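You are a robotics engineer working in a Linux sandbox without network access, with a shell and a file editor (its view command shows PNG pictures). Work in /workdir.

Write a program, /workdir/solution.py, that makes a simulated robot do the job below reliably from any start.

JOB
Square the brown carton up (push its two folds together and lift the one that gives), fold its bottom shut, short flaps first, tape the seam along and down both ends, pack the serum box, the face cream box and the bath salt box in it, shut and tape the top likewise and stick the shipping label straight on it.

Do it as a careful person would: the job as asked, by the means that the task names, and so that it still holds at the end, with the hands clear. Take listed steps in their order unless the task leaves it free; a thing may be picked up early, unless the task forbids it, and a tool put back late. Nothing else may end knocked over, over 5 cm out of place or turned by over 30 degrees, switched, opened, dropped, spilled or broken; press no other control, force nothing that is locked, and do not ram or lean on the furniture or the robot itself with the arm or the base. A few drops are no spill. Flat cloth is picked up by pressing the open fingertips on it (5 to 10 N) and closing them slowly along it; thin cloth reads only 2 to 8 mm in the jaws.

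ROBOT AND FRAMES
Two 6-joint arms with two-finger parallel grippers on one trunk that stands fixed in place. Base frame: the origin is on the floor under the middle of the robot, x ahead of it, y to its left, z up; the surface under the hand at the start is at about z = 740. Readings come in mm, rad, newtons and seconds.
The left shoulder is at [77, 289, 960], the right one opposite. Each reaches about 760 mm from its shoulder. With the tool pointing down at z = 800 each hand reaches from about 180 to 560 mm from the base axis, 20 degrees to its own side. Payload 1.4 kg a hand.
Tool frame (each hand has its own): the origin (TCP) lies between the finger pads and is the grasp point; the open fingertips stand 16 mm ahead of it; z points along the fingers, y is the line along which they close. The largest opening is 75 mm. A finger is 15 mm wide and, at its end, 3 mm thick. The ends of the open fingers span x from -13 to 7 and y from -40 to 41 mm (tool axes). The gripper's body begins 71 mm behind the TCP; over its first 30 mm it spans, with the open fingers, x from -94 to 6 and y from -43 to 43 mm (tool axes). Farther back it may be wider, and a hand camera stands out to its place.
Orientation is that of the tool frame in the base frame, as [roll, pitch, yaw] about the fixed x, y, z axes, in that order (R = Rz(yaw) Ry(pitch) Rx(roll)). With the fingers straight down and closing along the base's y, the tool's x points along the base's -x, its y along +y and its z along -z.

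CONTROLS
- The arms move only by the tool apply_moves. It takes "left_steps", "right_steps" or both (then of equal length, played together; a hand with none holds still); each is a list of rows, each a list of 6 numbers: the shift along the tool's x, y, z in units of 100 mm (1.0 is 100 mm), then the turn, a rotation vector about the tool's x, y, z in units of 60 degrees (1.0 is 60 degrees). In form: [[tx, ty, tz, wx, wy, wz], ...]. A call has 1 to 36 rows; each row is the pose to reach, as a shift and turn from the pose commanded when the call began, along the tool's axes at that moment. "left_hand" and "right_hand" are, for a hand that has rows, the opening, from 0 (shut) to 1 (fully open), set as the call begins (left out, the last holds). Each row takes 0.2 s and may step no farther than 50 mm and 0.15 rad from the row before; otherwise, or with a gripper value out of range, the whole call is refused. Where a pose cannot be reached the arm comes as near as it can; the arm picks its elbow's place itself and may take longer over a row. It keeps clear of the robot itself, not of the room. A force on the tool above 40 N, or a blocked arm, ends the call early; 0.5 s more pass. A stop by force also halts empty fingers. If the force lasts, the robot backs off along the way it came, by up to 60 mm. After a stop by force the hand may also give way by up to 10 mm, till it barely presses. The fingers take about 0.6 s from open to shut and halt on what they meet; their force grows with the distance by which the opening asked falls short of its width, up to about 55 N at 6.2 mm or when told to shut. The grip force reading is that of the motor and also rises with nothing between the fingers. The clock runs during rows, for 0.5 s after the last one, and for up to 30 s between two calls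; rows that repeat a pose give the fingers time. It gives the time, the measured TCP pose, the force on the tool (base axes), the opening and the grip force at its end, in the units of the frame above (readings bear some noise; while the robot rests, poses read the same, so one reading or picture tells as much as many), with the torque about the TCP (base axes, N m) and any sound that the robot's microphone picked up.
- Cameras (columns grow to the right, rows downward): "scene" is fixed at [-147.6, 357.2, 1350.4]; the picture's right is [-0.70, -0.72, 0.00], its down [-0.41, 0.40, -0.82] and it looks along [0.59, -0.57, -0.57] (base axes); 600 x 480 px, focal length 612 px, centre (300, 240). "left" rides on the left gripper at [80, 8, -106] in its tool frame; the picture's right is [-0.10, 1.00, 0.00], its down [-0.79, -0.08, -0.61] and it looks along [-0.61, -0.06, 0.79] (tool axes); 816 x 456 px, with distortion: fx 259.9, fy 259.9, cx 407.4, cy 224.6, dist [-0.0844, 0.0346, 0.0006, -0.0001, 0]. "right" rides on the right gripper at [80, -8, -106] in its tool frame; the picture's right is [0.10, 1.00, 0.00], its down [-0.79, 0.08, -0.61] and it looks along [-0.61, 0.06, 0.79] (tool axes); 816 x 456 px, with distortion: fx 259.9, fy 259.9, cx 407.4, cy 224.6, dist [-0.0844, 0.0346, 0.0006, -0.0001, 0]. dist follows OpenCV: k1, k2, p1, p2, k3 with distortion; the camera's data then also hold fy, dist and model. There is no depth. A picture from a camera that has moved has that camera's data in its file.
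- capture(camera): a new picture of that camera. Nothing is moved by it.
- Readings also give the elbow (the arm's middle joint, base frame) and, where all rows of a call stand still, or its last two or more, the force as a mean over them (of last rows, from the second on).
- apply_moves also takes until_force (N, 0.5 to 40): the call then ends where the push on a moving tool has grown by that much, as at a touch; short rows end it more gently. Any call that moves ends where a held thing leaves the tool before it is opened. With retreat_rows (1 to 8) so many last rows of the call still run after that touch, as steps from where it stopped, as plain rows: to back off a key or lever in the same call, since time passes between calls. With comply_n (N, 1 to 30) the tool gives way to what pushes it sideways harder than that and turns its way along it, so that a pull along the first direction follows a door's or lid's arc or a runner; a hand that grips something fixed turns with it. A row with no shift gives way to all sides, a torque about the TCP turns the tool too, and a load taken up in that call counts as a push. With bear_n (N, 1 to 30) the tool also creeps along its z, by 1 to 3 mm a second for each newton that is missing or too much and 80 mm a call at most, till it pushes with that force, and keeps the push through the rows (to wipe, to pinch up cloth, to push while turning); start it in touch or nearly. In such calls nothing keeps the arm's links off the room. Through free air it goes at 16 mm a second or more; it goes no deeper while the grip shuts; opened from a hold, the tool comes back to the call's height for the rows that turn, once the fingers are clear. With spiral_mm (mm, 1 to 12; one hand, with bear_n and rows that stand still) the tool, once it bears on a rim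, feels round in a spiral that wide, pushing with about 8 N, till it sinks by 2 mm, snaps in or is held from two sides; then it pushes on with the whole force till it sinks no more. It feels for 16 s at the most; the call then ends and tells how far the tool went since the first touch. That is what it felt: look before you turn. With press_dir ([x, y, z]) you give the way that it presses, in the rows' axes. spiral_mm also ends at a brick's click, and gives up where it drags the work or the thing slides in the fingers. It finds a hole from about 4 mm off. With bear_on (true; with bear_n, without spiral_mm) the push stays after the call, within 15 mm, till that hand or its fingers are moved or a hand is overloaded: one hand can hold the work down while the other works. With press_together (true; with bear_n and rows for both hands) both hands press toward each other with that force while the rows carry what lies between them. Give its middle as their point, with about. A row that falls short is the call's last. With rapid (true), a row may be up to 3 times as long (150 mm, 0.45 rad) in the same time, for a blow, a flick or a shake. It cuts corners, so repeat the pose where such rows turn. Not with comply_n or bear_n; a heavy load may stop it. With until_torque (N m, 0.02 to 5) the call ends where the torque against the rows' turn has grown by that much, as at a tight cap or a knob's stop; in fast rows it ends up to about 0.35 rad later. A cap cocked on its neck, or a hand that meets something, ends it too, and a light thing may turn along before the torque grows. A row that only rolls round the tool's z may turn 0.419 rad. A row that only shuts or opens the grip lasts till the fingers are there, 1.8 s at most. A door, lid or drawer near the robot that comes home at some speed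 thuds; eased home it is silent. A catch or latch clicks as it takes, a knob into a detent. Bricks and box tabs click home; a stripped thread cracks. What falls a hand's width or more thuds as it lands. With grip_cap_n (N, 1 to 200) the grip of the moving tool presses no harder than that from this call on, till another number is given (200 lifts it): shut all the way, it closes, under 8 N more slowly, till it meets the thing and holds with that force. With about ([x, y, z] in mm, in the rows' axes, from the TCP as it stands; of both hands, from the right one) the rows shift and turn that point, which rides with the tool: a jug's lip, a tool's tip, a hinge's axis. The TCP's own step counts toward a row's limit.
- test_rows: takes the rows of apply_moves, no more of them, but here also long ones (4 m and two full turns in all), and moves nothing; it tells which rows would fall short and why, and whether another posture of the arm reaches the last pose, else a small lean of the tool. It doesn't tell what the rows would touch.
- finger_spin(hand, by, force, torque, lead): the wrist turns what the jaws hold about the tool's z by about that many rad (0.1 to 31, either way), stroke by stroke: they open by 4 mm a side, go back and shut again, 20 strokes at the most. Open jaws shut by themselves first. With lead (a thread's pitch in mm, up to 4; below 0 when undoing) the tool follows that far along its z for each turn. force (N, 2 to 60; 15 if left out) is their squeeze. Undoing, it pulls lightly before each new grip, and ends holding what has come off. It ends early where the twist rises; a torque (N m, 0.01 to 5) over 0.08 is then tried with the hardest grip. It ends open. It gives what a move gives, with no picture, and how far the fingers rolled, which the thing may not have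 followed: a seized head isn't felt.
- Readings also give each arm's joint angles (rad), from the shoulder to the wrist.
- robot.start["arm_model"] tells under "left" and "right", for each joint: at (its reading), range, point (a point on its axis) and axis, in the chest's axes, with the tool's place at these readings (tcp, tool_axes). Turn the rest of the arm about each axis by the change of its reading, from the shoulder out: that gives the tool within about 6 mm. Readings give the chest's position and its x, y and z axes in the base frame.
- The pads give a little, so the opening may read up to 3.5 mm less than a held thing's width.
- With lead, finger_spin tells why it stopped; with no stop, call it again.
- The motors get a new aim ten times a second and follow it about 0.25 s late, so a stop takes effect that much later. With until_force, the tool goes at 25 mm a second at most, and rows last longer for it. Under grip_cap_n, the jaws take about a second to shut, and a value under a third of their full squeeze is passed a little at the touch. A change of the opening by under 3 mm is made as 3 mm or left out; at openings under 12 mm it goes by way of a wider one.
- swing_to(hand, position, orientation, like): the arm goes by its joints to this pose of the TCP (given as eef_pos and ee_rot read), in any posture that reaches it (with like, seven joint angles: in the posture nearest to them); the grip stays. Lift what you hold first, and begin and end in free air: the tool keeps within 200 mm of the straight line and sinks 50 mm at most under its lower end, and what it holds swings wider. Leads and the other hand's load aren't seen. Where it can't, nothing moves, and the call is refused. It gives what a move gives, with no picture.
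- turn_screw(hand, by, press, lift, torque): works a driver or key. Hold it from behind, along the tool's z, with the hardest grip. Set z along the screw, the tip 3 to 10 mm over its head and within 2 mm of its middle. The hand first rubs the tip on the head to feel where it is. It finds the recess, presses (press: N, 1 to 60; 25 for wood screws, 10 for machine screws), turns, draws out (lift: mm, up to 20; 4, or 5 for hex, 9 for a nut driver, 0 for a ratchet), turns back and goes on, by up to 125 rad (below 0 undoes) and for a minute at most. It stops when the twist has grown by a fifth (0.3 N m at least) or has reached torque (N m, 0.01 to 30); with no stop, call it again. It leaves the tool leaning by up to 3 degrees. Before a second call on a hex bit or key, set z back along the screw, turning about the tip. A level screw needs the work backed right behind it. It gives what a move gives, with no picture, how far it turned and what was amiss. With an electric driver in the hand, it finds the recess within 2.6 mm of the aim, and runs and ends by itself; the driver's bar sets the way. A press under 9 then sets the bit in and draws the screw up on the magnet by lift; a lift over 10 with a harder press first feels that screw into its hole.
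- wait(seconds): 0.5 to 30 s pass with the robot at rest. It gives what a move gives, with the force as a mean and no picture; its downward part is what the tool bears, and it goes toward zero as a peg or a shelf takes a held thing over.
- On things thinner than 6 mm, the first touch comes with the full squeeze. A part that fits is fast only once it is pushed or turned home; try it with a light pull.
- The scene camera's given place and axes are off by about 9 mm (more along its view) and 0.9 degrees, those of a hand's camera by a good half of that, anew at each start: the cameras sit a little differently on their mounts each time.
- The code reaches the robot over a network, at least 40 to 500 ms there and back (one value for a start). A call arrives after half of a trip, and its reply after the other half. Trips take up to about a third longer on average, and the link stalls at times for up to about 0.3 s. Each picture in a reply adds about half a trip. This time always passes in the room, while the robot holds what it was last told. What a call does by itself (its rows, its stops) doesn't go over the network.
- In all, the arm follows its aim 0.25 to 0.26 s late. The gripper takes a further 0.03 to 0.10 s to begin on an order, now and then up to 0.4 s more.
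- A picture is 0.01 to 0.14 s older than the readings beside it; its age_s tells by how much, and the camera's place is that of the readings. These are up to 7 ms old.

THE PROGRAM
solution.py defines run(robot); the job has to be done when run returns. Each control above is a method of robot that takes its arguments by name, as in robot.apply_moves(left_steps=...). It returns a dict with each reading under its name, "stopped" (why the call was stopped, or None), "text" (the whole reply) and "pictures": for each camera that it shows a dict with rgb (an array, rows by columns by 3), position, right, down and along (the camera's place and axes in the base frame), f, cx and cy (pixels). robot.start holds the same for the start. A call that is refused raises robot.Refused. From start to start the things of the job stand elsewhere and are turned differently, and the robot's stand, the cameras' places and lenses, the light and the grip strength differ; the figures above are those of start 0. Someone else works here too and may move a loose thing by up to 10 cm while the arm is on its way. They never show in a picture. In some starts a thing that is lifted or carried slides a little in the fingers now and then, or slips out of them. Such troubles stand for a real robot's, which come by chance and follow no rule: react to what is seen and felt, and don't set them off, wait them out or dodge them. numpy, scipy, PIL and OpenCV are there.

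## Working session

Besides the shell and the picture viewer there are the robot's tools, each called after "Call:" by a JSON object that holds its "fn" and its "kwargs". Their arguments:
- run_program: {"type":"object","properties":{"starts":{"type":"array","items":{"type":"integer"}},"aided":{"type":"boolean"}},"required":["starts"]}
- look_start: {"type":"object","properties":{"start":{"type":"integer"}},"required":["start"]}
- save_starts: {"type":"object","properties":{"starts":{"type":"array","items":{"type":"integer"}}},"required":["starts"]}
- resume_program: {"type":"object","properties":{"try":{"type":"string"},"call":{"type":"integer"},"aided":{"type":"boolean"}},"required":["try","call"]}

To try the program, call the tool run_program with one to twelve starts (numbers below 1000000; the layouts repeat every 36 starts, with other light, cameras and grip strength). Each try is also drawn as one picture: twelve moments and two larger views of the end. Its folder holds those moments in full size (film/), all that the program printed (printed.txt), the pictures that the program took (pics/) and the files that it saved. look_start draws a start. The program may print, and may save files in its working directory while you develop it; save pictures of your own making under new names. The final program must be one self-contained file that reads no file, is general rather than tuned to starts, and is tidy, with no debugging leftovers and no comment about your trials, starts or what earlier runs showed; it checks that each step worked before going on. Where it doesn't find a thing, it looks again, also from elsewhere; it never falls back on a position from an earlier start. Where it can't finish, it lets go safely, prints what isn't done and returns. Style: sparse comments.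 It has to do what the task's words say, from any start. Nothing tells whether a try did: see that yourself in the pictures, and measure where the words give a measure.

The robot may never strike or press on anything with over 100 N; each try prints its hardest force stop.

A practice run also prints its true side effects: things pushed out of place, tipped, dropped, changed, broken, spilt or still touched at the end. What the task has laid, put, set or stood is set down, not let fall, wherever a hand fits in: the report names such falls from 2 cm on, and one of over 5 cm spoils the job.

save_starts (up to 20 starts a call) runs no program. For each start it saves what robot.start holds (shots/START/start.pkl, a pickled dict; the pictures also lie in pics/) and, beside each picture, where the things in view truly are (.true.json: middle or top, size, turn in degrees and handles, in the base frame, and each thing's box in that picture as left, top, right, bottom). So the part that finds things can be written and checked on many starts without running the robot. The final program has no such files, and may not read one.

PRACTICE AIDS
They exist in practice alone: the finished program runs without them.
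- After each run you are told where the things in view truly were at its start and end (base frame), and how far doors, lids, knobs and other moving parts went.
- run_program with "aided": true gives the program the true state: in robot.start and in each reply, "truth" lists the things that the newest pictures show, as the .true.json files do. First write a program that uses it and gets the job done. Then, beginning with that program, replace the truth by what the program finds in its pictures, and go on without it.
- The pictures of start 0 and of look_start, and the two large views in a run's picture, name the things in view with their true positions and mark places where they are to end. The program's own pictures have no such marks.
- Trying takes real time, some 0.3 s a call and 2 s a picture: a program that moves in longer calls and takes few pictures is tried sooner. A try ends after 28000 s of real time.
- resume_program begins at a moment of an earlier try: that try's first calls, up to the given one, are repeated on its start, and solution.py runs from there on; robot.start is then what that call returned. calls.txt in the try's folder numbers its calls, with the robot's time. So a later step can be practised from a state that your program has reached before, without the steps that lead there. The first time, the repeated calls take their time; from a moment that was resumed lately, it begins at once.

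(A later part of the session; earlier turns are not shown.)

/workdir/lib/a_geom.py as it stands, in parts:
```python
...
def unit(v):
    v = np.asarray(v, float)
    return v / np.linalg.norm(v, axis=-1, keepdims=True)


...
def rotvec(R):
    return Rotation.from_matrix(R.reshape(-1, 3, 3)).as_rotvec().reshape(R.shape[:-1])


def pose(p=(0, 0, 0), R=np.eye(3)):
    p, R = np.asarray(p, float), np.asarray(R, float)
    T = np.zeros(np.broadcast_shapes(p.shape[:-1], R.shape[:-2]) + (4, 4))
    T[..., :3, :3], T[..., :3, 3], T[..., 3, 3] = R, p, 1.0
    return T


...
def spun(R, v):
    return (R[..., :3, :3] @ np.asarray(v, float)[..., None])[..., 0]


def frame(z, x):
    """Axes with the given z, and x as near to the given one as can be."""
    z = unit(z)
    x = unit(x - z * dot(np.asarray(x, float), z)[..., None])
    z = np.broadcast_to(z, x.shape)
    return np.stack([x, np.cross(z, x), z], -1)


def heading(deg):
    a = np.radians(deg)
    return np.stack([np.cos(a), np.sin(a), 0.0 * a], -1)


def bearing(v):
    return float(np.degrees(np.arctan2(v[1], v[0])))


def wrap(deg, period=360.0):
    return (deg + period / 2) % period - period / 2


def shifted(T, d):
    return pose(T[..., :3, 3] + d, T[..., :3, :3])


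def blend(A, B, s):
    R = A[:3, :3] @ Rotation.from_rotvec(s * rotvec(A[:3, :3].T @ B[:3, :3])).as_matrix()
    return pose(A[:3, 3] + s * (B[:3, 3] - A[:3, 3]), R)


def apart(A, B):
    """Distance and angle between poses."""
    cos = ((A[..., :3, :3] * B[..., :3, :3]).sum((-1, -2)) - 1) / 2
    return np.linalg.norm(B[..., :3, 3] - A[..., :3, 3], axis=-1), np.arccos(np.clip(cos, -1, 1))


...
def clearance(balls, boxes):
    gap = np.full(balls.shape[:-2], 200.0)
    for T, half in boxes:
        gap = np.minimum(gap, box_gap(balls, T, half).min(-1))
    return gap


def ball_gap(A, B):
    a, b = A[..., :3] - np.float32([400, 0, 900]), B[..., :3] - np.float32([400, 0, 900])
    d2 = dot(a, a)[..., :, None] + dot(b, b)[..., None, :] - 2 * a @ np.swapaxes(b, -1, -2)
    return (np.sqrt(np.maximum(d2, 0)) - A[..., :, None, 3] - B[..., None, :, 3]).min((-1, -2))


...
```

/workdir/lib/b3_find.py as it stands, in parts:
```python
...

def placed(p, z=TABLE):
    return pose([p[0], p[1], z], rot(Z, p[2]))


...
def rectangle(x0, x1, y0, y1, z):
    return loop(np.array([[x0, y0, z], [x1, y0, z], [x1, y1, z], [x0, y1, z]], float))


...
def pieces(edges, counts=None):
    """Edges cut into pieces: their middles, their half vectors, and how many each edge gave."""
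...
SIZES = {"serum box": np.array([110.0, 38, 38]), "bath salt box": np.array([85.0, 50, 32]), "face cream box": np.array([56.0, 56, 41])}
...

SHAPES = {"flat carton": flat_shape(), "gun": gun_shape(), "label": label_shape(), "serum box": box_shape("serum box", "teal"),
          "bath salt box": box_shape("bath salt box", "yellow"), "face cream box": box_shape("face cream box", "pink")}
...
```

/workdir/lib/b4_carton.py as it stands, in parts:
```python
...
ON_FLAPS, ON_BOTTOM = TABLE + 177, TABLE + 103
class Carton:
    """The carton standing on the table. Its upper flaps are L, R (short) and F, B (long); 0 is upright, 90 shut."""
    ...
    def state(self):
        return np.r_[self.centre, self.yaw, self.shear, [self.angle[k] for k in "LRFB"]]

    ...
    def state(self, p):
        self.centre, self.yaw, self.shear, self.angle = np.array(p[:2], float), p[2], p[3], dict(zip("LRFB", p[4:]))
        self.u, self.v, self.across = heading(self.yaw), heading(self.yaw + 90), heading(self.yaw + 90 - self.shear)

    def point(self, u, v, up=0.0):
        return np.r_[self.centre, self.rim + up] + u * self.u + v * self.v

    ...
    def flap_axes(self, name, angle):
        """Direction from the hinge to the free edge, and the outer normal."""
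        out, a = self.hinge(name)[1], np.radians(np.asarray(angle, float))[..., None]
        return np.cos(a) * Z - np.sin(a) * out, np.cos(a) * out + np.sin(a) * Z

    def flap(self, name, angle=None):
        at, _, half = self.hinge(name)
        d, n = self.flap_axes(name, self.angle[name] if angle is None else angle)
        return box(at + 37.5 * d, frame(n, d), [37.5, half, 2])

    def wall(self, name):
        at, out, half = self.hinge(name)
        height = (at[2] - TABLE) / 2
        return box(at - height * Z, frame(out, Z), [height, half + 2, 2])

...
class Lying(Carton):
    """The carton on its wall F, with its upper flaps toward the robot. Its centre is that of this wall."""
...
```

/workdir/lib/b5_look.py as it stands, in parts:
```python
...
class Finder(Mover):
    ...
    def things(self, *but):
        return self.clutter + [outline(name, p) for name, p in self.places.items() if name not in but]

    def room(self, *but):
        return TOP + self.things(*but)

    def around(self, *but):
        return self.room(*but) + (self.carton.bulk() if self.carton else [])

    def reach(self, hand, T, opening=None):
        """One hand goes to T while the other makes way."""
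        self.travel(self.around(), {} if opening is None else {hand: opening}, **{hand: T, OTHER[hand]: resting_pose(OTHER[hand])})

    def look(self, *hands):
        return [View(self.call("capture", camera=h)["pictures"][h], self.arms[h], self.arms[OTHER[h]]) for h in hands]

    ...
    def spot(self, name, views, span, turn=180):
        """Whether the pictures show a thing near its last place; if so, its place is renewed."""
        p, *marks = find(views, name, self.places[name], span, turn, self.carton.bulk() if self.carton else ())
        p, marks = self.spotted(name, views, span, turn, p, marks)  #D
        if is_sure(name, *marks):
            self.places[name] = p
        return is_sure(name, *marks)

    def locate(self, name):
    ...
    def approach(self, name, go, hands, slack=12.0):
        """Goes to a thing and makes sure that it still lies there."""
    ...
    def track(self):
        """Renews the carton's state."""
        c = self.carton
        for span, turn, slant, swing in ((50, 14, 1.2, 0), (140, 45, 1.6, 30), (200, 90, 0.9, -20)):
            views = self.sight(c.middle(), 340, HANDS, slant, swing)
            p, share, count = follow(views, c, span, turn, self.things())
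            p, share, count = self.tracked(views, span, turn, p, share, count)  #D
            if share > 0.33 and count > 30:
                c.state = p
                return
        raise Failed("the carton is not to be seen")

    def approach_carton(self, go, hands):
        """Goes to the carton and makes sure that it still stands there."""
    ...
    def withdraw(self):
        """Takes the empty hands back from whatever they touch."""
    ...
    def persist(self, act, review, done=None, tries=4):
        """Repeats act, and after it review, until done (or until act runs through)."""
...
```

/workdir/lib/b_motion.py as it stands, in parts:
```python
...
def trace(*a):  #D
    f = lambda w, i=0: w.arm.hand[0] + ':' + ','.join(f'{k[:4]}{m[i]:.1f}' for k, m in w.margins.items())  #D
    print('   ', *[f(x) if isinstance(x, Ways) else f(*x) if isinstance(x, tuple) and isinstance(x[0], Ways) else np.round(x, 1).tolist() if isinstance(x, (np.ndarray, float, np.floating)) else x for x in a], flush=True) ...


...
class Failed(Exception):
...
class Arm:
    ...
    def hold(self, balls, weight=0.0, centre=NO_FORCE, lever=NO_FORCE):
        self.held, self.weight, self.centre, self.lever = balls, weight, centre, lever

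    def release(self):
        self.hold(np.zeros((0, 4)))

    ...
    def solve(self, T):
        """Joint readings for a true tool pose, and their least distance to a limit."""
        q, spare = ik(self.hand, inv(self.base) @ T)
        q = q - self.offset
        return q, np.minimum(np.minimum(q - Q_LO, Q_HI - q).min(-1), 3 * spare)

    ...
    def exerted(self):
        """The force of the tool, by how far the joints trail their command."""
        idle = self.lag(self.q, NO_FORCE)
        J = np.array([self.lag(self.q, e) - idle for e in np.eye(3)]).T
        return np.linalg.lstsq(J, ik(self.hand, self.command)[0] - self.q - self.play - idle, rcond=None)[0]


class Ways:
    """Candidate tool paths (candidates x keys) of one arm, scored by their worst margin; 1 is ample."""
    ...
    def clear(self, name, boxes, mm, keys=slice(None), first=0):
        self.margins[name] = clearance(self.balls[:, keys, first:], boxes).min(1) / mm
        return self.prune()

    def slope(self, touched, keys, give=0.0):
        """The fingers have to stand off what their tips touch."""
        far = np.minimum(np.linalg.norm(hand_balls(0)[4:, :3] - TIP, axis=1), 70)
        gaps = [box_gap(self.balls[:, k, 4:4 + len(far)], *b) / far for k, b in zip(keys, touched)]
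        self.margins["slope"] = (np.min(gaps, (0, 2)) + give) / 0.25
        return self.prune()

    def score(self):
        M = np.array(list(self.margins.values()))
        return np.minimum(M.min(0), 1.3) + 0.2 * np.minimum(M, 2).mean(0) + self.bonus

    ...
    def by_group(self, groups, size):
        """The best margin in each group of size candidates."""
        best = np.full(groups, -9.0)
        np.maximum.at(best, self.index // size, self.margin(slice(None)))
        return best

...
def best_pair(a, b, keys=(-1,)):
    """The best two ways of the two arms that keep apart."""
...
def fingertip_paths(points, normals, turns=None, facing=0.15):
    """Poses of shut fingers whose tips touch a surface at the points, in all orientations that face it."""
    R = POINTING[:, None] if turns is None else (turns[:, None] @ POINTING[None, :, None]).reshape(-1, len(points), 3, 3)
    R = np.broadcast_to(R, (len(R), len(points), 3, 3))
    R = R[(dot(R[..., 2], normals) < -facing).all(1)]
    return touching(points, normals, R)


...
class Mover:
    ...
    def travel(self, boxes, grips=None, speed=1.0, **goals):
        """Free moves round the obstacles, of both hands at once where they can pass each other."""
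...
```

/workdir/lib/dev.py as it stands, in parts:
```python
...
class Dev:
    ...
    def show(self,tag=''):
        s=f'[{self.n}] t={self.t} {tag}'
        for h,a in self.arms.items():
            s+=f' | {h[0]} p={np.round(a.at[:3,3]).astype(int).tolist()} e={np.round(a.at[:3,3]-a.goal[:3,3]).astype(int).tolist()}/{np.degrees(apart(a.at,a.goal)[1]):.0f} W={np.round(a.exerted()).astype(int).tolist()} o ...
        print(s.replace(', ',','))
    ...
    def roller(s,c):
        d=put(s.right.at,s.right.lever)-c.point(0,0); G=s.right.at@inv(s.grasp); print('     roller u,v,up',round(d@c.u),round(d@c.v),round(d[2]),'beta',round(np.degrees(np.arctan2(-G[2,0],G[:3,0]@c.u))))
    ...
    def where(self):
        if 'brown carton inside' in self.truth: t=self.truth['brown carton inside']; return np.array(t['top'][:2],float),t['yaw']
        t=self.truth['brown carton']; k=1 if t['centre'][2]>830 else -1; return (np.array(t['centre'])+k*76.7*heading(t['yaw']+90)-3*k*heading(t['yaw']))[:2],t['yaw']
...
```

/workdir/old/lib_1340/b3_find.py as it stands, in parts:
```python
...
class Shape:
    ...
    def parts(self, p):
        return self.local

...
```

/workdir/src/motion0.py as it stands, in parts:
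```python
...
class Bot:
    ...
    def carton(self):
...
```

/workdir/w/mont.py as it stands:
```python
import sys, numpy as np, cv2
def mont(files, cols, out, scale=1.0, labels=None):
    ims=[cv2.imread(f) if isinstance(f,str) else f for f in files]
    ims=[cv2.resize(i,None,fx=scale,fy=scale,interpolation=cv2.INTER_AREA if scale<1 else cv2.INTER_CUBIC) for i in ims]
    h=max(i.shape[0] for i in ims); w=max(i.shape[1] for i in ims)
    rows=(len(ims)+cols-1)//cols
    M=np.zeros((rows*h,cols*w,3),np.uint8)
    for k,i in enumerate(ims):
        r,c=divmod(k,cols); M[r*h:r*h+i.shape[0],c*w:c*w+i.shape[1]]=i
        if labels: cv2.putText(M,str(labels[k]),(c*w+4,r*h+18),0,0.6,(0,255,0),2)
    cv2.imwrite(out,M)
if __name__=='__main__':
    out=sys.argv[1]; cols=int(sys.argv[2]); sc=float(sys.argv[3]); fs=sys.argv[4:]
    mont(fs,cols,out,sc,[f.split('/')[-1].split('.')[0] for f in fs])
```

```bash
cd /workdir; grep -v "^    [a-z]*=\|pair gap" runs/071_start19/printed.txt | cut -c1-230 | tail -48; grep -h "#" runs/06[5-9]_start19/printed.txt runs/07[0-4]_start19/printed.txt | cut -c1-200 | sort | uniq | head -20
```

```text
     carton [502, -141, 792] yaw -54 tilt 90 bbf=90 btf=-9 bw=92 fbf=90 ftf=-10 lbf=90 ltf=2 lw=88 rbf=90 rtf=-0 rw=88 
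[276] t=566.9 in | l p=[351,-125,816] e=[3,-5,2]/2 W=[-1,1,-1] o=74.9 | r p=[472,-301,819] e=[-5,-2,5]/1 W=[1,0,-4] o=74.9
[277] t=569.5 pinched | l p=[350,-122,815] e=[2,-2,1]/1 W=[-1,0,-2] o=17.1 | r p=[476,-301,816] e=[-2,-1,2]/1 W=[1,0,-3] o=17.1
     carton [503, -140, 792] yaw -54 tilt 90 bbf=90 btf=-9 bw=92 fbf=90 ftf=-10 lbf=90 ltf=161 lw=88 rbf=90 rtf=160 rw=88 
     carton [503, -140, 792] yaw -54 tilt 90 bbf=90 btf=-9 bw=92 fbf=90 ftf=-10 lbf=90 ltf=91 lw=88 rbf=90 rtf=90 rw=88 
[283] t=578.9 13 {'B': (17,4.1),'F': (15,5.2)} | l p=[482,-115,907] e=[-3,1,-6]/0 W=[-4,-1,0] o=0.0 | r p=[375,-223,919] e=[3,0,3]/1 W=[4,3,-1] o=0.0
[284] t=580.1 31 {'B': (23,6.3),'F': (29,6.8)} | l p=[478,-118,906] e=[8,9,-3]/2 W=[-4,-4,-2] o=0.0 | r p=[386,-212,910] e=[-2,-1,0]/1 W=[5,4,-3] o=0.0
[285] t=581.2 39 {'B': (31,8.0),'F': (39,6.3)} | l p=[474,-124,901] e=[11,8,-4]/2 W=[-6,-4,-3] o=0.0 | r p=[393,-207,904] e=[-1,0,-2]/1 W=[4,3,-3] o=0.0
[286] t=582.5 47 {'B': (50,7.6),'F': (46,6.4)} | l p=[456,-135,896] e=[-2,0,-4]/1 W=[-6,-2,-4] o=0.0 | r p=[398,-203,899] e=[-3,-1,-2]/1 W=[4,3,-4] o=0.0
[287] t=583.7 68 {'B': (87,4.4),'F': (68,6.8)} | l p=[426,-145,869] e=[-18,-4,-14]/3 W=[-3,1,-4] o=0.0 | r p=[409,-196,881] e=[-5,1,-2]/1 W=[4,2,-5] o=0.0
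[288] t=585.0 88 {'B': (93,4.3),'F': (90,6.8)} | l p=[425,-145,857] e=[-9,-2,-5]/2 W=[1,1,-4] o=0.0 | r p=[414,-193,862] e=[-9,3,-2]/2 W=[2,0,-6] o=0.0
     carton [503, -140, 792] yaw -54 tilt 90 bbf=90 btf=43 bw=92 fbf=90 ftf=45 lbf=90 ltf=91 lw=88 rbf=90 rtf=90 rw=88 
   hold [-1. 30.  0.  0.] {'reach': 2.8, 'trunk': 6.5, 'gun': 1.6, 'room': 4.2}
     roller u,v,up 165 3 -51 beta 84
   # 300 None ['heard: rip, snap, rip']
[300] t=617.6 up | l p=[392,-125,857] e=[-7,2,-6]/1 W=[0,0,-13] o=26.6 | r p=[530,-292,1045] e=[-1,6,10]/2 W=[-2,3,-1] o=21.7
     roller u,v,up 120 7 4 beta 85
   # 301 None ['heard: rip, rip']
[301] t=621.3 over | l p=[392,-125,857] e=[-6,1,-5]/1 W=[0,0,-13] o=26.6 | r p=[491,-244,1054] e=[1,-3,-1]/1 W=[0,0,-8] o=21.7
     roller u,v,up 47 -1 13 beta 88
   beside {'reach': 3.1, 'trunk': 8.0, 'gun': 0.9, 'slope': 2.1, 'room': 3.7} [[0.53, -82.62], [-0.52, 65.96], [-0.67, 16.45]]
[304] t=627.7 beside | l p=[446,-80,854] e=[-1,2,-5]/1 W=[0,0,-11] o=0.0 | r p=[491,-243,1053] e=[0,-2,-1]/0 W=[-1,0,-8] o=21.7
     carton [503, -140, 792] yaw -54 tilt 90 bbf=90 btf=90 bw=93 fbf=90 ftf=90 lbf=90 ltf=91 lw=87 rbf=90 rtf=90 gun [496, -263, 1000] yaw -54 tilt 90 
   # 306 None ['heard: rip, rip, rip, rip']
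[306] t=636.2 along | l p=[446,-81,854] e=[-2,1,-6]/1 W=[0,1,-11] o=0.0 | r p=[295,30,1014] e=[-3,6,3]/2 W=[1,0,0] o=21.7
     roller u,v,up -144 5 11 beta 44
[307] t=637.7 off | l p=[446,-81,854] e=[-2,1,-6]/1 W=[0,1,-11] o=0.0 | r p=[294,27,991] e=[-2,1,3]/1 W=[1,0,-1] o=21.7
     roller u,v,up -136 1 -7 beta 41
   # 308 None ['heard: rip, rip, snap, rip']
[308] t=640.5 down | l p=[445,-81,854] e=[-2,1,-6]/1 W=[0,1,-11] o=0.0 | r p=[301,17,928] e=[0,-3,2]/1 W=[3,-3,-1] o=21.7
     roller u,v,up -121 -3 -67 beta 40
     roller u,v,up -121 2 -63 beta 48
     roller u,v,up -124 12 -58 beta 54
     roller u,v,up -126 18 -52 beta 59
     roller u,v,up -128 21 -48 beta 62
   # 313 None ['heard: snap']
     roller u,v,up -128 20 -44 beta 65
     carton [503, -140, 792] yaw -54 tilt 90 bbf=90 btf=90 bw=93 fbf=90 ftf=90 lbf=90 ltf=91 lw=87 rbf=90 rtf=90 gun [322, -16, 935] yaw -53 tilt 90 
     carton [518, -157, 792] yaw -57 tilt 90 bbf=90 btf=90 bw=93 fbf=90 ftf=90 lbf=90 ltf=91 lw=87 rbf=90 rtf=90 gun [403, -564, 769] yaw 44 tilt 0 
   # 232 None ['right hand out of reach, approached as far as the arm can: row 11 (row 11: the arm would meet the other arm; short by 27.0 mm and 0.087 rad)']
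   # 233 None ['right hand out of reach, approached as far as the arm can: row 1 (row 1: the arm would meet the other arm; short by 25.0 mm and 0.052 rad)']
   # 235 None ['right hand out of reach, approached as far as the arm can: row 1 (row 1: the arm would meet the other arm; short by 24.0 mm and 0.087 rad)']
   # 276 stopped in row 16 (right hand): the force on the tool passed its limit at 40 N (the readings are from after the stop); the commanded pose is now the measured one ['stops so far: 1, the hardes
   # 277 None ['stops so far: 1, the hardest at 40 N']
   # 278 None ['stops so far: 1, the hardest at 40 N']
   # 283 stopped in row 4 (right hand): the force on the tool passed its limit at 40 N (the readings are from after the stop); the commanded pose is now the measured one ['stops so far: 1, the hardest
   # 284 None ['stops so far: 1, the hardest at 40 N']
   # 285 None ['stops so far: 1, the hardest at 40 N']
   # 290 stopped in row 4 (right hand): the held thing left the tool; the commanded pose is now the measured one ['stopped in row 4 (right hand): the held thing left the tool; the commanded pose is no
   # 300 None ['heard: rip, snap, rip']
   # 301 None ['heard: rip, rip']
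   # 306 None ['heard: rip, rip, rip, rip']
   # 308 None ['heard: rip, rip, snap, rip']
   # 313 None ['heard: snap']
```

```bash
cd /workdir; cat > lib/c_flaps.py <<'E'
from b5_look import *


# ---------------------------------------------------------------- the flaps

FOLDER = dict(L="left", B="left", R="right", F="right")
LONG_ANGLES = np.array([-3.0, 15, 30, 45, 65, 88])
SHORT_ANGLES = np.array([0.0, 25, 50, 75, 100, 128])


class Folder(Finder):
    def reach_flaps(self, opening, goals):
        grips, goals = dict.fromkeys(HANDS, opening), {FOLDER[k]: T for k, T in goals.items()}
        self.approach_carton(lambda: self.travel(self.around(), grips, **goals), HANDS)

    def spread(self):
        """Bends both long flaps outward, so that the short ones pass between them."""
        c, ways = self.carton, {}
        for name in "BF":
            (at, out, _), first = c.hinge(name), max(c.angle[name], 0.0)
            angles = np.array([first, first, -38.0])
            d, n = c.flap_axes(name, angles)
            T = fingertip_paths(at + 56 * d - 2 * n, -n, facing=-0.25)
            T[:, 0, :3, 3] += 36 * Z - (18 + 0.3 * first) * out
            w = Ways(self.arms[FOLDER[name]], T).slope([c.flap(name, a) for a in angles[1:]], (1, 2), 0.3)
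            ways[name] = w.clear("carton", c.parts(name), 15).clear("room", self.room(), 25)
        paths = dict(zip("BF", best_pair(ways["B"], ways["F"], (0, 1))))
        self.reach_flaps(0, {k: T[0] for k, T in paths.items()})
        out = {k: c.hinge(k)[1] for k in paths}
        self.go(mm=14, hold=3, **{FOLDER[k]: [shifted(T[0], -36 * Z), T[1], (T[2], 4.5 * out[k])] for k, T in paths.items()})
        self.show('spread')  #D
        self.go(**{FOLDER[k]: [shifted(T[1], -10 * out[k]), T[0]] for k, T in paths.items()})
        c.angle.update(F=-10.0, B=-10.0)

    def short_ways(self, c):
        grid = np.array(list(itertools.product((-12, 0, 12, 24, 36), (-8, 0, 8, 16), (-12, -6, 0, 6, 12), (-14, 0, 14), (-34, -24))), float)
        first, final, pitch, twist, aside = grid.T
        ways = []
        for name in "LR":
            at, out, _ = c.hinge(name)
            d, n = c.flap_axes(name, SHORT_ANGLES)
            lean = first[:, None] + (final - first)[:, None] * SHORT_ANGLES / SHORT_ANGLES[-1]
            R = rot(Z, twist)[:, None] @ rot(np.cross(Z, out), lean) @ rot(out, pitch)[:, None] @ frame(-Z, -c.across)
            outward = np.sign(R[0, 0, :, 1] @ out)
            tips = np.tile(at + 55 * d + 3.5 * n, (len(grid), 1, 1))
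            tips[:, -1] = at - 15 * out - 38 * Z - 29 * outward * R[:, -1, :, 1]
            w = Ways(self.arms[FOLDER[name]], pose(tips + aside[:, None, None] * c.across - R @ (TIP - 39 * outward * Y), R), 75)
            w.bonus -= 0.01 * (np.abs(twist) + np.abs(final) + 2 * np.maximum(-first, 0))[w.index]
            ways.append(w.clear("flaps", [c.flap(k, -12) for k in "FB"], 14).clear("room", self.room(), 25, [0, -1]))
        return ways

    def fold_short(self):
        """Each open hand bends a short flap in with its inner finger, then pinches it toward its wall."""
        c = self.carton
        paths = dict(zip("LR", best_pair(*self.short_ways(c), (-3, -2))))
        normals = {k: c.flap_axes(k, SHORT_ANGLES)[1] for k in paths}
        push = np.interp(SHORT_ANGLES, [0, 25, 100, 128], [0, 3.2, 4.2, 3.5])[:, None]
        self.reach_flaps(75, {k: shifted(T[0], 22 * normals[k][0]) for k, T in paths.items()})
        self.go(mm=12, **{FOLDER[k]: list(zip(T, -push * normals[k])) + [(T[-1], -2 * Z)] for k, T in paths.items()})
        self.show('in')  #D
        self.go(grips=dict.fromkeys(HANDS, 17), hold=6, options=dict(grip_cap_n=200))
        self.show('pinched')  #D
        c.angle.update({k: 91.0 if self.arms[FOLDER[k]].opening < 28 else 72.0 for k in paths})
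        self.go(grips=dict.fromkeys(HANDS, 75), hold=2)
        self.go(**{FOLDER[k]: [T[-2], shifted(T[1], 40 * Z)] for k, T in paths.items()})

    def long_ways(self, c):
        aside = dict(B=[-22, -22, -22, -22, -25, -30], F=[-16, -16, -16, -16, -13, -8])
        ways = []
        for name in "BF":
            at, out, _ = c.hinge(name)
            d, n = c.flap_axes(name, LONG_ANGLES)
            turns = rot(np.cross(out, Z), np.array([0.1, 0.25, 0.4])[:, None] * (LONG_ANGLES - LONG_ANGLES[-1]))
            w = Ways(self.arms[FOLDER[name]], fingertip_paths(at + np.outer(aside[name], c.u) + 61 * d + 2 * n, n, turns, 0.05))
            w.bonus -= 0.6 * np.maximum(-w.T[:, 1, :3, 2] @ out - 0.45, 0)
            w.slope([c.flap(name, a) for a in LONG_ANGLES], range(len(LONG_ANGLES)))
            ways.append(w.clear("carton", c.parts("BF"), 12, first=4).clear("room", self.room(), 25, [0, -1]))
        return ways

    def fold_long(self):
        """Both hands crease the long flaps together, so that their pushes balance, in steps that take up their lag."""
        c = self.carton
        paths = dict(zip("BF", best_pair(*self.long_ways(c), (-3, -1))))
        self.reach_flaps(0, {k: shifted(T[0], (24 - 1.2 * min(c.angle[k], -5)) * c.hinge(k)[1]) for k, T in paths.items()})
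        self.go(mm=14, **{FOLDER[k]: T[0] for k, T in paths.items()})
        now, force, normal = dict.fromkeys(paths, LONG_ANGLES[0]), dict.fromkeys(paths, 4.5), lambda k, angle: c.flap_axes(k, angle)[1]
        for _ in range(12):
            least = min(now.values())
            if least > LONG_ANGLES[-1] - 6:
                break
            target = min(least + 16 + max(least - 35, 0) / 2, LONG_ANGLES[-1])
            at = np.interp(target, LONG_ANGLES, np.arange(len(LONG_ANGLES)) - 1e-6)
            aims = {k: blend(T[int(at)], T[int(at) + 1], at % 1) for k, T in paths.items()}
            self.go(mm=14, **{FOLDER[k]: (T, -force[k] * normal(k, (target + now[k]) / 2)) for k, T in aims.items()})
            for k, T in aims.items():
                arm = self.arms[FOLDER[k]]
                now[k] = target - np.degrees((put(arm.at, TIP) - put(T, TIP)) @ normal(k, target) / 60)
                force[k] = np.clip(-arm.exerted() @ normal(k, now[k]) + 0.5, 3, 11)
            self.show(f"{target:.0f} " + str({k: (round(now[k]), round(float(force[k]), 1)) for k in now}))  #D
        self.go(**{FOLDER[k]: [T[i] for i in (4, 3) if i <= at] + [shifted(T[min(2, int(at))], 35 * Z)] for k, T in paths.items()})
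        c.angle.update({k: 0.5 * angle for k, angle in now.items()})

    def folded(self, names, least):
        return min(self.carton.angle[k] for k in names) > least

    def open_wide(self):
        self.persist(self.spread, self.track, lambda: max(self.carton.angle[k] for k in "FB") < -3)

    def fold_flaps(self):
        def short():
            self.open_wide()
            self.fold_short()

        def long():
            if self.folded("F", 5) or self.folded("B", 5):
                short()
                self.track()
            self.fold_long()

        self.persist(short, self.track, lambda: self.folded("LR", 82))
        self.persist(long, self.track, lambda: self.folded("FB", 32))
E
cat > lib/d_tape.py <<'E'
from c_flaps import *


# ---------------------------------------------------------------- the tape gun

ROLLER = np.array([141.5, -50.5, 29.0])
GUN_BALLS = np.array([[141.5, -50.5, 29, 24], [118, -26, 29, 26], [-45, -17, 29, 21], [-90, -17, 29, 21], [-138, -17, 29, 21]] +
                     [[*(26 * heading(a) + [36.5, 9, 29]), 32] for a in range(0, 360, 72)])
# The roller's way in legs of (along the carton, height over the rim, pitch of the handle, push along, push down).
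TAPE_RUN = dict(near=[(160, -68, 85, 0, 0)],
                up=[(131, -66, 85, 0, 0), (125.5, -62, 85, -4, -0.5), (125.5, -58, 85, -5, -1), (125.5, -5, 85, -4.5, -1)],
                over=[(124, 9, 85, -3, -1.5), (119, 18, 85, -1, -1), (106, 18, 85, -0.5, 0), (100, 15, 85, -0.5, 5), (45, 15, 88, -0.5, 8)],
                along=[(-30, 15, 70, 0, 8), (-100, 15, 42, 0, 7), (-110, 15, 40, 0, 5), (-120, 15, 39, -1, 2.5), (-132, 13, 38, -1, 0)],
                off=[(-133, -8, 37, 0, 0)],
                down=[(-125.5, -10, 37, 4.5, 0.5), (-125.5, -13, 37, 4.5, 0.5), (-125.5, -66, 37, 4.5, 0.5)],
                cut=[(-125.5, up, pitch, 4.5, 0.5) for up, pitch in ((-69, 49), (-70, 55), (-69, 59), (-66, 62), (-62, 65))],
                away=[(-165, -50, 55, 0, 0), (-170, 25, 60, 0, 0)])


def gun_grasp(flipped=1, along=-55.0, tilt=15.0):
    return pose(np.multiply.outer(along, X) + [0, -17, 22], rot(Y, -tilt) @ frame(-Z, -X) @ rot(Z, 180 * flipped))


def moved_balls(T, balls):
    points = T[..., None, :3, 3] + spun(T[..., None, :, :], balls[:, :3])
    return np.concatenate([points, np.broadcast_to(balls[:, 3:], points.shape[:-1] + (1,))], -1)


def places_in(xs, ys, yaws):
    return np.array(list(itertools.product(xs, ys, yaws)), float)


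TAPING = gun_grasp()
CARRYING = gun_grasp(*places_in((0, 1), (-55, -75), (0, 10, 20, 30)).T)


class Taper(Folder):
    def gun_ways(self, guns, grasps, count=600):
        T = (guns @ grasps).reshape(-1, guns.shape[-3] if guns.ndim == 5 else 1, 4, 4)
        w = Ways(self.right, np.concatenate([T, T @ pose([0, 0, -70])], 1), 46, count)
        w.bonus[:] = 0
        return w.clear("room", self.things("gun", "flat carton"), 20)

    def carry_ways(self, places):
        """Ways to grasp the gun where it lies and to let it go at each of the places."""
        ends = np.stack(np.broadcast_arrays(placed(self.places["gun"]), placed(places)), 1)
        T = (ends[:, None] @ CARRYING[:, None]).reshape(-1, 2, 4, 4)
        w = Ways(self.right, np.concatenate([T, T @ pose([0, 0, -70])], 1), 46, len(T))
        w.bonus = -0.5 * np.abs(dot(w.T[:, 0, :3, 2], heading(self.places["gun"][2])) - 0.2)
        return w.clear("room", self.things("gun", "flat carton"), 20)

    def parking(self):
        """A place for the gun, away from the work, where the hand can take it the way that it tapes."""
        now = self.places["gun"]
        P = places_in(np.arange(max(self.edge + 75, 330), 540, 30), np.arange(now[1] - 80, -520, 30), range(0, 80, 10))
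        T = placed(P) @ TAPING
        w = Ways(self.right, np.stack([T, T @ pose([0, 0, -70])], 1), 46, len(P)).clear("room", self.things("gun", "flat carton"), 20)
        balls = moved_balls(placed(P), GUN_BALLS)
        margin = np.min([w.by_group(len(P), 1), self.carry_ways(P).by_group(len(P), len(CARRYING)), clearance(balls, self.things("gun")) / 20], 0)
        best = np.argmax(np.minimum(margin, 1.1) - 0.002 * np.maximum((balls[..., 1] + balls[..., 3]).max(1), -640) + 0.05 * np.minimum(margin, 2))
        trace('parking', P[best], margin[best])  #D
        return P[best]

    def take_gun(self, grasp):
        at = lambda: placed(self.places["gun"]) @ grasp
        self.approach("gun", lambda: self.reach("right", at() @ pose([0, 0, -70]), 46), ["right"], 18)
        T, D = at(), inv(grasp)
        self.go(mm=20, right=[T @ pose([0, 0, -45]), T])
        self.go(grips=dict(right=0), hold=3, options=dict(grip_cap_n=200))
        self.show('gun gripped')  #D
        if not 15 < self.right.opening < 28:
            raise Failed("the gun is not in the hand")
        self.grasp, self.gun_place = grasp, self.places.pop("gun")
        self.right.hold(moved_balls(D, GUN_BALLS), 5.0, put(D, [10, 0, 25]), put(D, ROLLER))
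        self.right.width = 24.0
        self.go(mm=25, right=shifted(T, 80 * Z))

    def put_gun(self, place):
        T = placed(place) @ self.grasp
        self.travel(self.around(), right=shifted(T, 70 * Z))
        self.go(mm=14, hold=1, right=[shifted(T, 12 * Z), (T, -2 * Z)])
        self.right.release()
        self.places["gun"] = place
        self.go(rows=2, right=T)
        self.go(grips=dict(right=46), hold=2)
        self.go(right=T @ pose([0, 0, -70]))

    def drop_check(self):
        """After a mishap with the gun: lays it down, or finds it if it has left the hand."""
        if len(self.right.held) and self.right.opening > 15:
            return self.put_gun(self.gun_place)
        if len(self.right.held):
            gun = self.right.at @ inv(self.grasp)
            self.places["gun"] = np.r_[gun[:2, 3], bearing(gun[:3, 0])]
            self.right.release()
            self.withdraw()
        self.locate("gun")

    def move_gun(self, place):
        def act():
            w = self.carry_ways(place[None])
            w.best()
            self.take_gun(CARRYING[w.index[0]])
            self.put_gun(place)

        def review():
            if len(self.right.held) or not self.spot("gun", self.look("right"), 25, 14):
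                self.drop_check()

        there = lambda p: np.linalg.norm(p[:2] - place[:2]) < 18 and abs(wrap(p[2] - place[2])) < 7
        self.persist(act, review, lambda: there(self.places["gun"]))

    def gun_gap(self, w, key, run):
        return np.min([ball_gap(w.balls[:, key], one) for one in self.right.balls(self.right.solve(np.array(run))[0])], 0)

    def hold_ways(self, c, run):
        """Where the left hand can press both long flaps down, a finger on each, clear of the gun's run."""
        flip, lean, side, twist = np.array(list(itertools.product((1, -1), (20, 30, 40, 50), (-6, 0, 6), (-12, 0, 12))), float).T
        R = rot(Z, twist) @ rot(-c.v, lean) @ rot(c.u, side) @ frame(-Z, flip[:, None] * c.u)
        w = Ways(self.left, pose(c.point(-68, 0) + np.array([62, 5])[:, None] * Z - (R @ TIP)[:, None], R[:, None]), 30)
        w.bonus -= (0.04 * np.abs(side) + 0.02 * np.abs(twist) + 0.01 * lean)[w.index]
        w.margins["gun"] = self.gun_gap(w, 1, run) / 45
        return w.clear("room", self.room(), 25)

    def beside_ways(self, c, run):
        """Where the left hand can press on the far flap while the gun passes."""
        w = Ways(self.left, np.concatenate([fingertip_paths(c.point(u, 57, 3)[None], Z[None], facing=0.6) for u in (-75, -45, -15)]))
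        w.margins["gun"] = (self.gun_gap(w, 0, run) + 8) / 40
        w.bonus += -0.5 * w.T[:, 0, 2, 2] - 0.3 * apart(w.T[:, 0], self.left.goal)[1]
        return w.slope([c.flap("B", 90)], [0]).clear("room", self.room(), 25)

    def tape_run(self, c):
        def key(u, up, pitch, along, down):
            R = frame(-c.v, np.cos(np.radians(pitch)) * c.u - np.sin(np.radians(pitch)) * Z)
            return pose(c.point(u, 0, up - 1) - R @ ROLLER, R) @ TAPING, along * c.u - down * Z

        return {name: [key(*k) for k in leg] for name, leg in TAPE_RUN.items()}

    def lay_tape(self):
        """While the left hand holds the flaps shut, the gun rolls up one end wall, along the seam and down the other."""
        c = self.carton
        run = self.tape_run(c)
        poses = lambda *legs: [T for leg in legs for T, _ in run[leg]]
        above, down = self.hold_ways(c, poses("up", "over")).best()
        self.approach_carton(lambda: self.travel(self.around(), dict(left=72), left=above), ["left"])
        self.go(mm=10, left=[(blend(above, down, 0.4), -4 * Z), (down, -12 * Z)])
        self.go(grips=dict(left=26), hold=2, left=(down, -14 * Z))
        self.show('held')  #D
        if self.left.at[2, 3] > down[2, 3] + 12:
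            raise Failed("the flaps do not go down")
        c.angle.update(F=90.0, B=90.0)
        self.travel(self.around(), right=poses("near")[0])
        self.heard = ""
        for leg in ("up", "over"):
            self.go(mm=10, right=run[leg])
            self.roller(leg)  #D
        if "rip" not in self.heard:
            raise Failed("the tape does not take")
        press = self.beside_ways(c, poses("over")[-1:] + poses("along", "down", "cut")).best()[0]
        self.go(mm=10, left=[down, shifted(down, 22 * Z)])
        self.go(grips=dict(left=0), left=shifted(press, 22 * Z))
        self.go(mm=10, rows=2, left=[press, (press, -12 * Z)])
        for leg in ("along", "off", "down"):
            self.go(mm=10, right=run[leg])
            self.roller(leg)  #D
        for T, force in run["cut"] + [(T, 1.8 * force) for T, force in run["cut"][1:]]:
            if self.heard.endswith("snap"):
                break
            self.go(right=(T, force))
            self.roller('cut')  #D
        if not self.heard.endswith("snap"):
            raise Failed("the tape is not cut")
        self.go(mm=14, right=run["away"])
        self.go(left=[press, shifted(press, 35 * Z)])
        self.taped = True

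    def tape(self):
        def act():
            if not len(self.right.held):
                T = placed(self.places["gun"]) @ TAPING
                if self.right.solve(np.array([T, T @ pose([0, 0, -70])]))[1].min() < 0.08:
                    self.move_gun(self.parking())
                self.take_gun(TAPING)
            self.lay_tape()
            self.put_gun(self.gun_place)

        def review():
            if len(self.right.held) or not self.spot("gun", self.look("right"), 25, 14):
                self.back_off()
                self.drop_check()
            self.track()

        self.taped = False
        self.persist(act, review, lambda: self.taped and self.folded("FB", 80))

    def back_off(self):
        """Takes the gun straight up and off the carton."""
        if len(self.right.held) and self.right.opening > 15:
            at = self.right.at
            off = put(at, self.right.lever) - self.carton.point(0, 0, -150)
            with contextlib.suppress(Stopped):
                self.go(mm=12, right=[at, shifted(at, 45 * unit(off))])
E
python - <<'E'
import re
s=open('/workdir/lib/d_tape.py').read()
s=re.sub(r'    def gun_ways\(.*?\n\n','',s,count=1,flags=re.S)
open('/workdir/lib/d_tape.py','w').write(s)
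f=open('/workdir/lib/b3_find.py').read()
f=f.replace('''def placed(p, z=TABLE):
    return pose([p[0], p[1], z], rot(Z, p[2]))''','''def placed(p, z=TABLE):
    p = np.asarray(p, float)
    return pose(p[..., :3] * [1, 1, 0] + z * Z, rot(Z, p[..., 2]))''')
open('/workdir/lib/b3_find.py','w').write(f)
E
cat > lib/f_turn.py <<'E'
from d_tape import *


# ---------------------------------------------------------------- turning and shifting the carton

CORNERS = np.array([[x, y, z] for x in (-113.5, 113.5) for y in (-78.5, 78.5) for z in (-54, 126)])
# Places of the standing carton at which both arms can fold and tape it, the handiest first.
STANDS = np.array([[445, -180, -52], [440, -200, -53], [430, -220, -55], [418, -238, -57], [405, -252, -58.0]])


def rolled(yaw, roll):
    """The carton's axes; at a roll of 90 it stands bottom up, at 180 it lies open to the robot."""
    return rot(heading(yaw), -roll) @ np.column_stack([heading(yaw), -Z, heading(yaw + 90)])


def resting(corners, R):
    return TABLE - (corners @ R.T)[:, 2].min()


def ground_balls(u0, u1, v0, v1, up=10.0):
    """Small spheres along the outline of a rectangle."""
    P = pieces(rectangle(u0, u1, v0, v1, up))[0]
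    return np.c_[P, np.full(len(P), 5.0)]


class Turner(Taper):
    def choose_stand(self):
        gap = clearance(moved_balls(placed(STANDS), ground_balls(-114, 114, -79, 79)), self.things("flat carton", *SIZES))
        self.stand = STANDS[np.argmax(np.minimum(gap, 50) - 3 * np.arange(len(STANDS)))]
        trace('stand', self.stand, gap)  #D

    def tip_ways(self, place, rim):
        grid = np.array(list(itertools.product((8, 16, 24), (-30, -15, 0, 15, 30), (1, -1), (-15, 0, 15))), float)
        first, skew, flip, aside = grid[grid[:, 1] * grid[:, 2] >= -15].T
        corners, keys = CORNERS * [1, 1, 0] + np.outer(np.where(CORNERS[:, 2] > 0, 126, TABLE + 50 - rim), Z), []
        for roll, share, lift in ((0, 1, 0), (15, 0.7, 0), (35, 0.3, 10), (60, 0.1, 12), (88, -0.25, 14), (90, -0.25, -2)):
            x, y, yaw = place + (self.stand - place) * roll / 90
            K = rolled(yaw, 180 + roll)
            H = rot(heading(yaw), -share * first) @ K
            R = rot(H[:, :, 1], skew) @ frame(-H[:, :, 2], -flip[:, None] * H[:, :, 0])
            hinge = np.r_[x, y, resting(corners, K) + lift] + K @ [0, 76.75, 50.5] + np.outer(aside, K[:, 0])
            if not keys:
                keys += [pose(hinge + 58 * K[:, 2] + back * R[:, :, 2], R) for back in (-60, 0)]
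            keys.append(pose(hinge + 58 * rot(heading(yaw), -0.7 * share * first) @ K[:, 2], R))
        w = Ways(self.right, np.stack(keys, 1), 40)
        w.bonus -= (0.015 * first + 0.005 * np.abs(skew) + 0.005 * np.abs(aside))[w.index]
        return w.clear("room", self.room("flat carton", *SIZES), 25)

    def tip_up(self):
        """Takes the lying carton by its upper flap and stands it up, that flap on top."""
        c = self.carton
        T = self.tip_ways(c.state[:3], c.rim).best()
        self.approach_carton(lambda: self.reach("right", T[0], 46), ["right"])
        self.go(mm=15, right=T[1])
        self.go(rows=3, hold=1, grips=dict(right=0), options=dict(grip_cap_n=25), right=[T[1], T[2]])
        self.show('gripped')  #D
        self.go(mm=16, rad=0.08, hold=1, right=T[3:])
        self.show('stands')  #D
        self.carton = Carton(self.stand, c.rim)
        self.go(grips=dict(right=40), hold=3, options=dict(grip_cap_n=200))
        self.go(mm=20, right=shifted(T[-1], 65 * Z))

    def lying_place(self):
        """Where the carton can be laid down and taken up again."""
        P = places_in(np.arange(max(self.edge + 135, 440), 545, 20), np.arange(-300, -110, 30), (-90, -78, -65))
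        margin = np.minimum(clearance(moved_balls(placed(P), ground_balls(-125, 125, -140, 75)), self.things("flat carton", *SIZES)) / 30, 1.2)
        cost = np.linalg.norm(P - self.stand, axis=1) / 500
        for i in np.flatnonzero(margin > 0.5 * margin.max()):
            margin[i] = min(margin[i], self.tip_ways(P[i], ON_BOTTOM).margin())
        trace('lying', P[np.argmax(margin - cost)], margin[np.argmax(margin - cost)])  #D
        return P[np.argmax(margin - cost)]

    def lay_over(self, place, squeeze=5.0):
        """Pinches both end walls and rolls the carton away from the robot onto its side."""
        c, pivot, yaw = self.carton, np.array([0.0, 50.0, 6.0]), place[2]
        end = place[:2] + (rolled(yaw, 180) @ pivot)[:2]
        stages = [(c.centre + (rolled(c.yaw, 90) @ pivot)[:2], c.yaw, 90, 0)]
        stages += [(end + s * heading(yaw + 90)[:2], yaw, roll, push)
                   for roll, s, push in ((90, -105, 0), (108, -105, 0.3), (128, -58, 1), (150, 8, 1), (165, 12, 0.3), (180, 0, 0.3))]
        P = np.array([np.r_[p, resting(CORNERS - pivot, rolled(y, roll))] for p, y, roll, _ in stages])
        yaws, rolls, push = np.array([s[1:] for s in stages], float).T
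        walls = [box(p + rolled(y, r) @ ([0, 0, 36] - pivot), rolled(y, r), [113.5, 85, 95]) for p, y, r in zip(P, yaws, rolls)]
        along = np.interp(rolls, [90, 140, 180], [-0.6, 0.4, 0])
        turns = np.array([rot(Z, k * (yaws - yaw)) @ rot(heading(yaw), -a * along) for k in (1, 0.6) for a in (0, 20, 40)])
        paths, out = {}, {h: -SIDE[h] * heading(yaws) for h in HANDS}
        for h, n in out.items():
            w = Ways(self.arms[h], fingertip_paths(P + 113.5 * n, n, turns, 0.2))
            w.margins["corner"] = np.abs(dot(w.T[..., :3, 1], n)).min(1) / 0.4
            w.bonus += 0.6 * rotvec(w.T[:, 1, :3, :3] @ np.swapaxes(w.T[:, 3, :3, :3], 1, 2)) @ heading(yaw)
            paths[h] = w.slope(walls, range(len(P))).clear("room", self.room(), 20).best()
        near = {h: shifted(T[0], 30 * out[h][0]) for h, T in paths.items()}
        self.approach_carton(lambda: self.travel(self.around(), dict.fromkeys(HANDS, 0), **near), HANDS)
        self.go(mm=12, **{h: shifted(T[0], 3 * out[h][0]) for h, T in paths.items()})
        keys = {h: [(T, -squeeze * n - p * Z) for T, n, p in zip(paths[h], out[h], push)] for h in HANDS}
        self.go(rows=4, hold=1, **{h: k[0] for h, k in keys.items()})
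        self.show('pinch')  #D
        self.carton = Lying(place, ON_BOTTOM)
        self.go(mm=16, hold=1, **{h: k[1:] for h, k in keys.items()})
        self.show('lying')  #D
        self.go(rows=3, **{h: [T[-1], shifted(T[-1], 30 * out[h][-1] + 10 * Z)] for h, T in paths.items()})

    def shift_ways(self, hand, c, goal):
        skew, flip, aside = places_in((-30, -15, 0, 15, 30), (1, -1), (-30, 0, 30)).T
        paths = []
        for name in "FB":
            keys = []
            for one in (c, goal):
                d, n = one.flap_axes(name, c.angle[name])
                T = pose(one.hinge(name)[0] + 45 * d + np.outer(aside, one.u), rot(n, skew) @ frame(-d, flip[:, None] * one.u))
                keys += [T @ pose([0, 0, -62]), T][::1 if one is c else -1]
            paths.append(np.stack(keys, 1))
        w = Ways(self.arms[hand], np.concatenate(paths), 36)
        w.bonus -= np.tile(0.006 * np.abs(skew) + 0.006 * np.abs(aside), 2)[w.index]
        return w.clear("flaps", [c.flap(k) for k in "LR"], 15, [0, 1]).clear("room", self.room(), 25)

    def shift(self):
        """Slides the standing carton to its place by one of its long flaps."""
        c = self.carton
        w = max((self.shift_ways(h, c, Carton(self.stand, c.rim)) for h in HANDS), key=lambda w: w.score()[0])
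        hand, T = w.arm.hand, w.best()
        self.approach_carton(lambda: self.reach(hand, T[0], 36), [hand])
        self.go(mm=18, **{hand: T[1]})
        self.go(grips={hand: 0}, hold=4, options=dict(grip_cap_n=25))
        self.go(mm=10, rad=0.05, hold=1, **{hand: [shifted(T[1], 4 * Z), shifted(T[2], 4 * Z), T[2]]})
        self.show('shifted')  #D
        c.state = np.r_[self.stand, c.state[3:]]
        self.go(grips={hand: 36}, hold=2, options=dict(grip_cap_n=200))
        self.go(mm=22, **{hand: T[3]})

    def track_either(self, *others):
        """Tracks the carton, and failing that, tries the other ways in which it may have come to rest."""
        for c in (self.carton, *others):
            self.carton = c
            with contextlib.suppress(Failed):
                return self.track()
        raise Failed("the carton is not to be seen")

    def stand_up(self):
        lying = self.carton
        self.persist(self.tip_up, lambda: self.track_either(lying), lambda: not isinstance(self.carton, Lying))
        placed_well = lambda: np.linalg.norm(self.carton.centre - self.stand[:2]) < 16 and abs(self.carton.yaw - self.stand[2]) < 3.5
        self.persist(self.shift, self.track, placed_well)

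    def turn_over(self):
        standing, place = self.carton, self.lying_place()
        self.persist(lambda: self.lay_over(place), lambda: self.track_either(standing), lambda: isinstance(self.carton, Lying))
        self.stand_up()
E
```

```text
(no output)
```

```bash
cd /workdir; cut -c1-200 runs/074_start19/printed.txt; cut -c1-200 runs/073_start19/printed.txt | tail -14; ls runs/074_start19/pics; python w/mont.py w/a.png 3 0.62 runs/074_start19/pics/3{49,51,53,55,57,59}_right.png 2>&1 | tail -1
```

```text
   view {'reach': 3.3, 'trunk': 8.0, 'other': 4.6, 'room': 2.1}
[([3.0, 32.0, 73.0], -182.0, 52, [878.0, 953.0])]
[348] t=708.4 touch | l p=[464,-157,945] e=[1,-11,42]/7 W=[6,-4,-5] o=0.3 | r p=[483,-239,923] e=[15,-27,-7]/7 W=[-3,5,2] o=74.2
[([11.0, 32.0, 68.0], -182.0, 51, [876.0, 946.0])]
[350] t=710.9 mid | l p=[454,-135,868] e=[-1,-2,3]/1 W=[1,0,-1] o=0.3 | r p=[466,-218,925] e=[-2,-6,-5]/1 W=[0,1,0] o=74.9
[([1.0, 35.0, 13.0], -182.0, 9, [844.0, 867.0])]
[352] t=712.8 down | l p=[453,-134,862] e=[-1,-2,7]/2 W=[3,-2,-2] o=0.3 | r p=[466,-218,925] e=[-2,-6,-4]/1 W=[0,0,0] o=74.9
[([1.0, 35.0, 9.0], -182.0, 0, [844.0, 860.0])]
[([-1.0, 35.0, 6.0], -182.0, 0, [844.0, 853.0])]
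[356] t=717.2 back | l p=[438,-111,862] e=[-2,-1,3]/1 W=[3,-2,-2] o=14.3 | r p=[466,-218,925] e=[-2,-6,-4]/1 W=[0,0,0] o=74.9
[([-1.0, 35.0, 2.0], -182.0, 0, [844.0, 846.0])]
[358] t=719.5 back | l p=[419,-81,885] e=[-1,-1,0]/0 W=[1,0,-1] o=14.3 | r p=[466,-218,925] e=[-2,-6,-4]/1 W=[0,0,0] o=74.9
[([-1.0, 35.0, 2.0], -182.0, 0, [844.0, 846.0])]
   view {'reach': 3.9, 'trunk': 8.0, 'other': 4.5, 'room': 1.4}
[335] t=692.4 at | l p=[481,127,818] e=[0,-1,1]/1 W=[1,0,-1] o=26.6 | r p=[491,70,885] e=[-4,-1,-6]/1 W=[0,-1,1] o=74.9
[337] t=694.8 pinched | l p=[484,126,827] e=[3,-2,11]/3 W=[1,0,-3] o=0.3 | r p=[491,70,885] e=[-4,-1,-6]/1 W=[0,-1,1] o=74.9
[([541.0, 129.0, 822.0], [76.0, 114.0, 0.0], -88.0, 0, [815.0, 828.0])]
[339] t=696.9 up | l p=[468,129,836] e=[-2,1,0]/0 W=[2,0,-1] o=0.3 | r p=[491,70,885] e=[-4,-1,-6]/1 W=[0,-1,1] o=74.9
[([526.0, 135.0, 825.0], [76.0, 114.0, 0.0], -88.0, 8, [815.0, 835.0])]
[341] t=699.5 up | l p=[439,127,864] e=[-2,1,-2]/1 W=[1,0,0] o=0.3 | r p=[491,70,885] e=[-4,-1,-6]/1 W=[0,-1,1] o=74.9
[([493.0, 133.0, 840.0], [76.0, 114.0, 0.0], -88.0, 28, [815.0, 864.0])]
[343] t=702.3 up | l p=[379,125,885] e=[-1,0,-1]/1 W=[1,0,0] o=0.3 | r p=[491,70,885] e=[-4,-1,-6]/1 W=[0,-1,1] o=74.9
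[([429.0, 130.0, 854.0], [76.0, 114.0, 0.0], -88.0, 37, [823.0, 885.0])]
431_left.json
431_left.png
433_right.json
433_right.png
435_right.json
435_right.png
437_right.json
437_right.png
439_right.json
439_right.png
441_right.json
441_right.png
443_right.json
443_right.png
446_right.json
446_right.png
```

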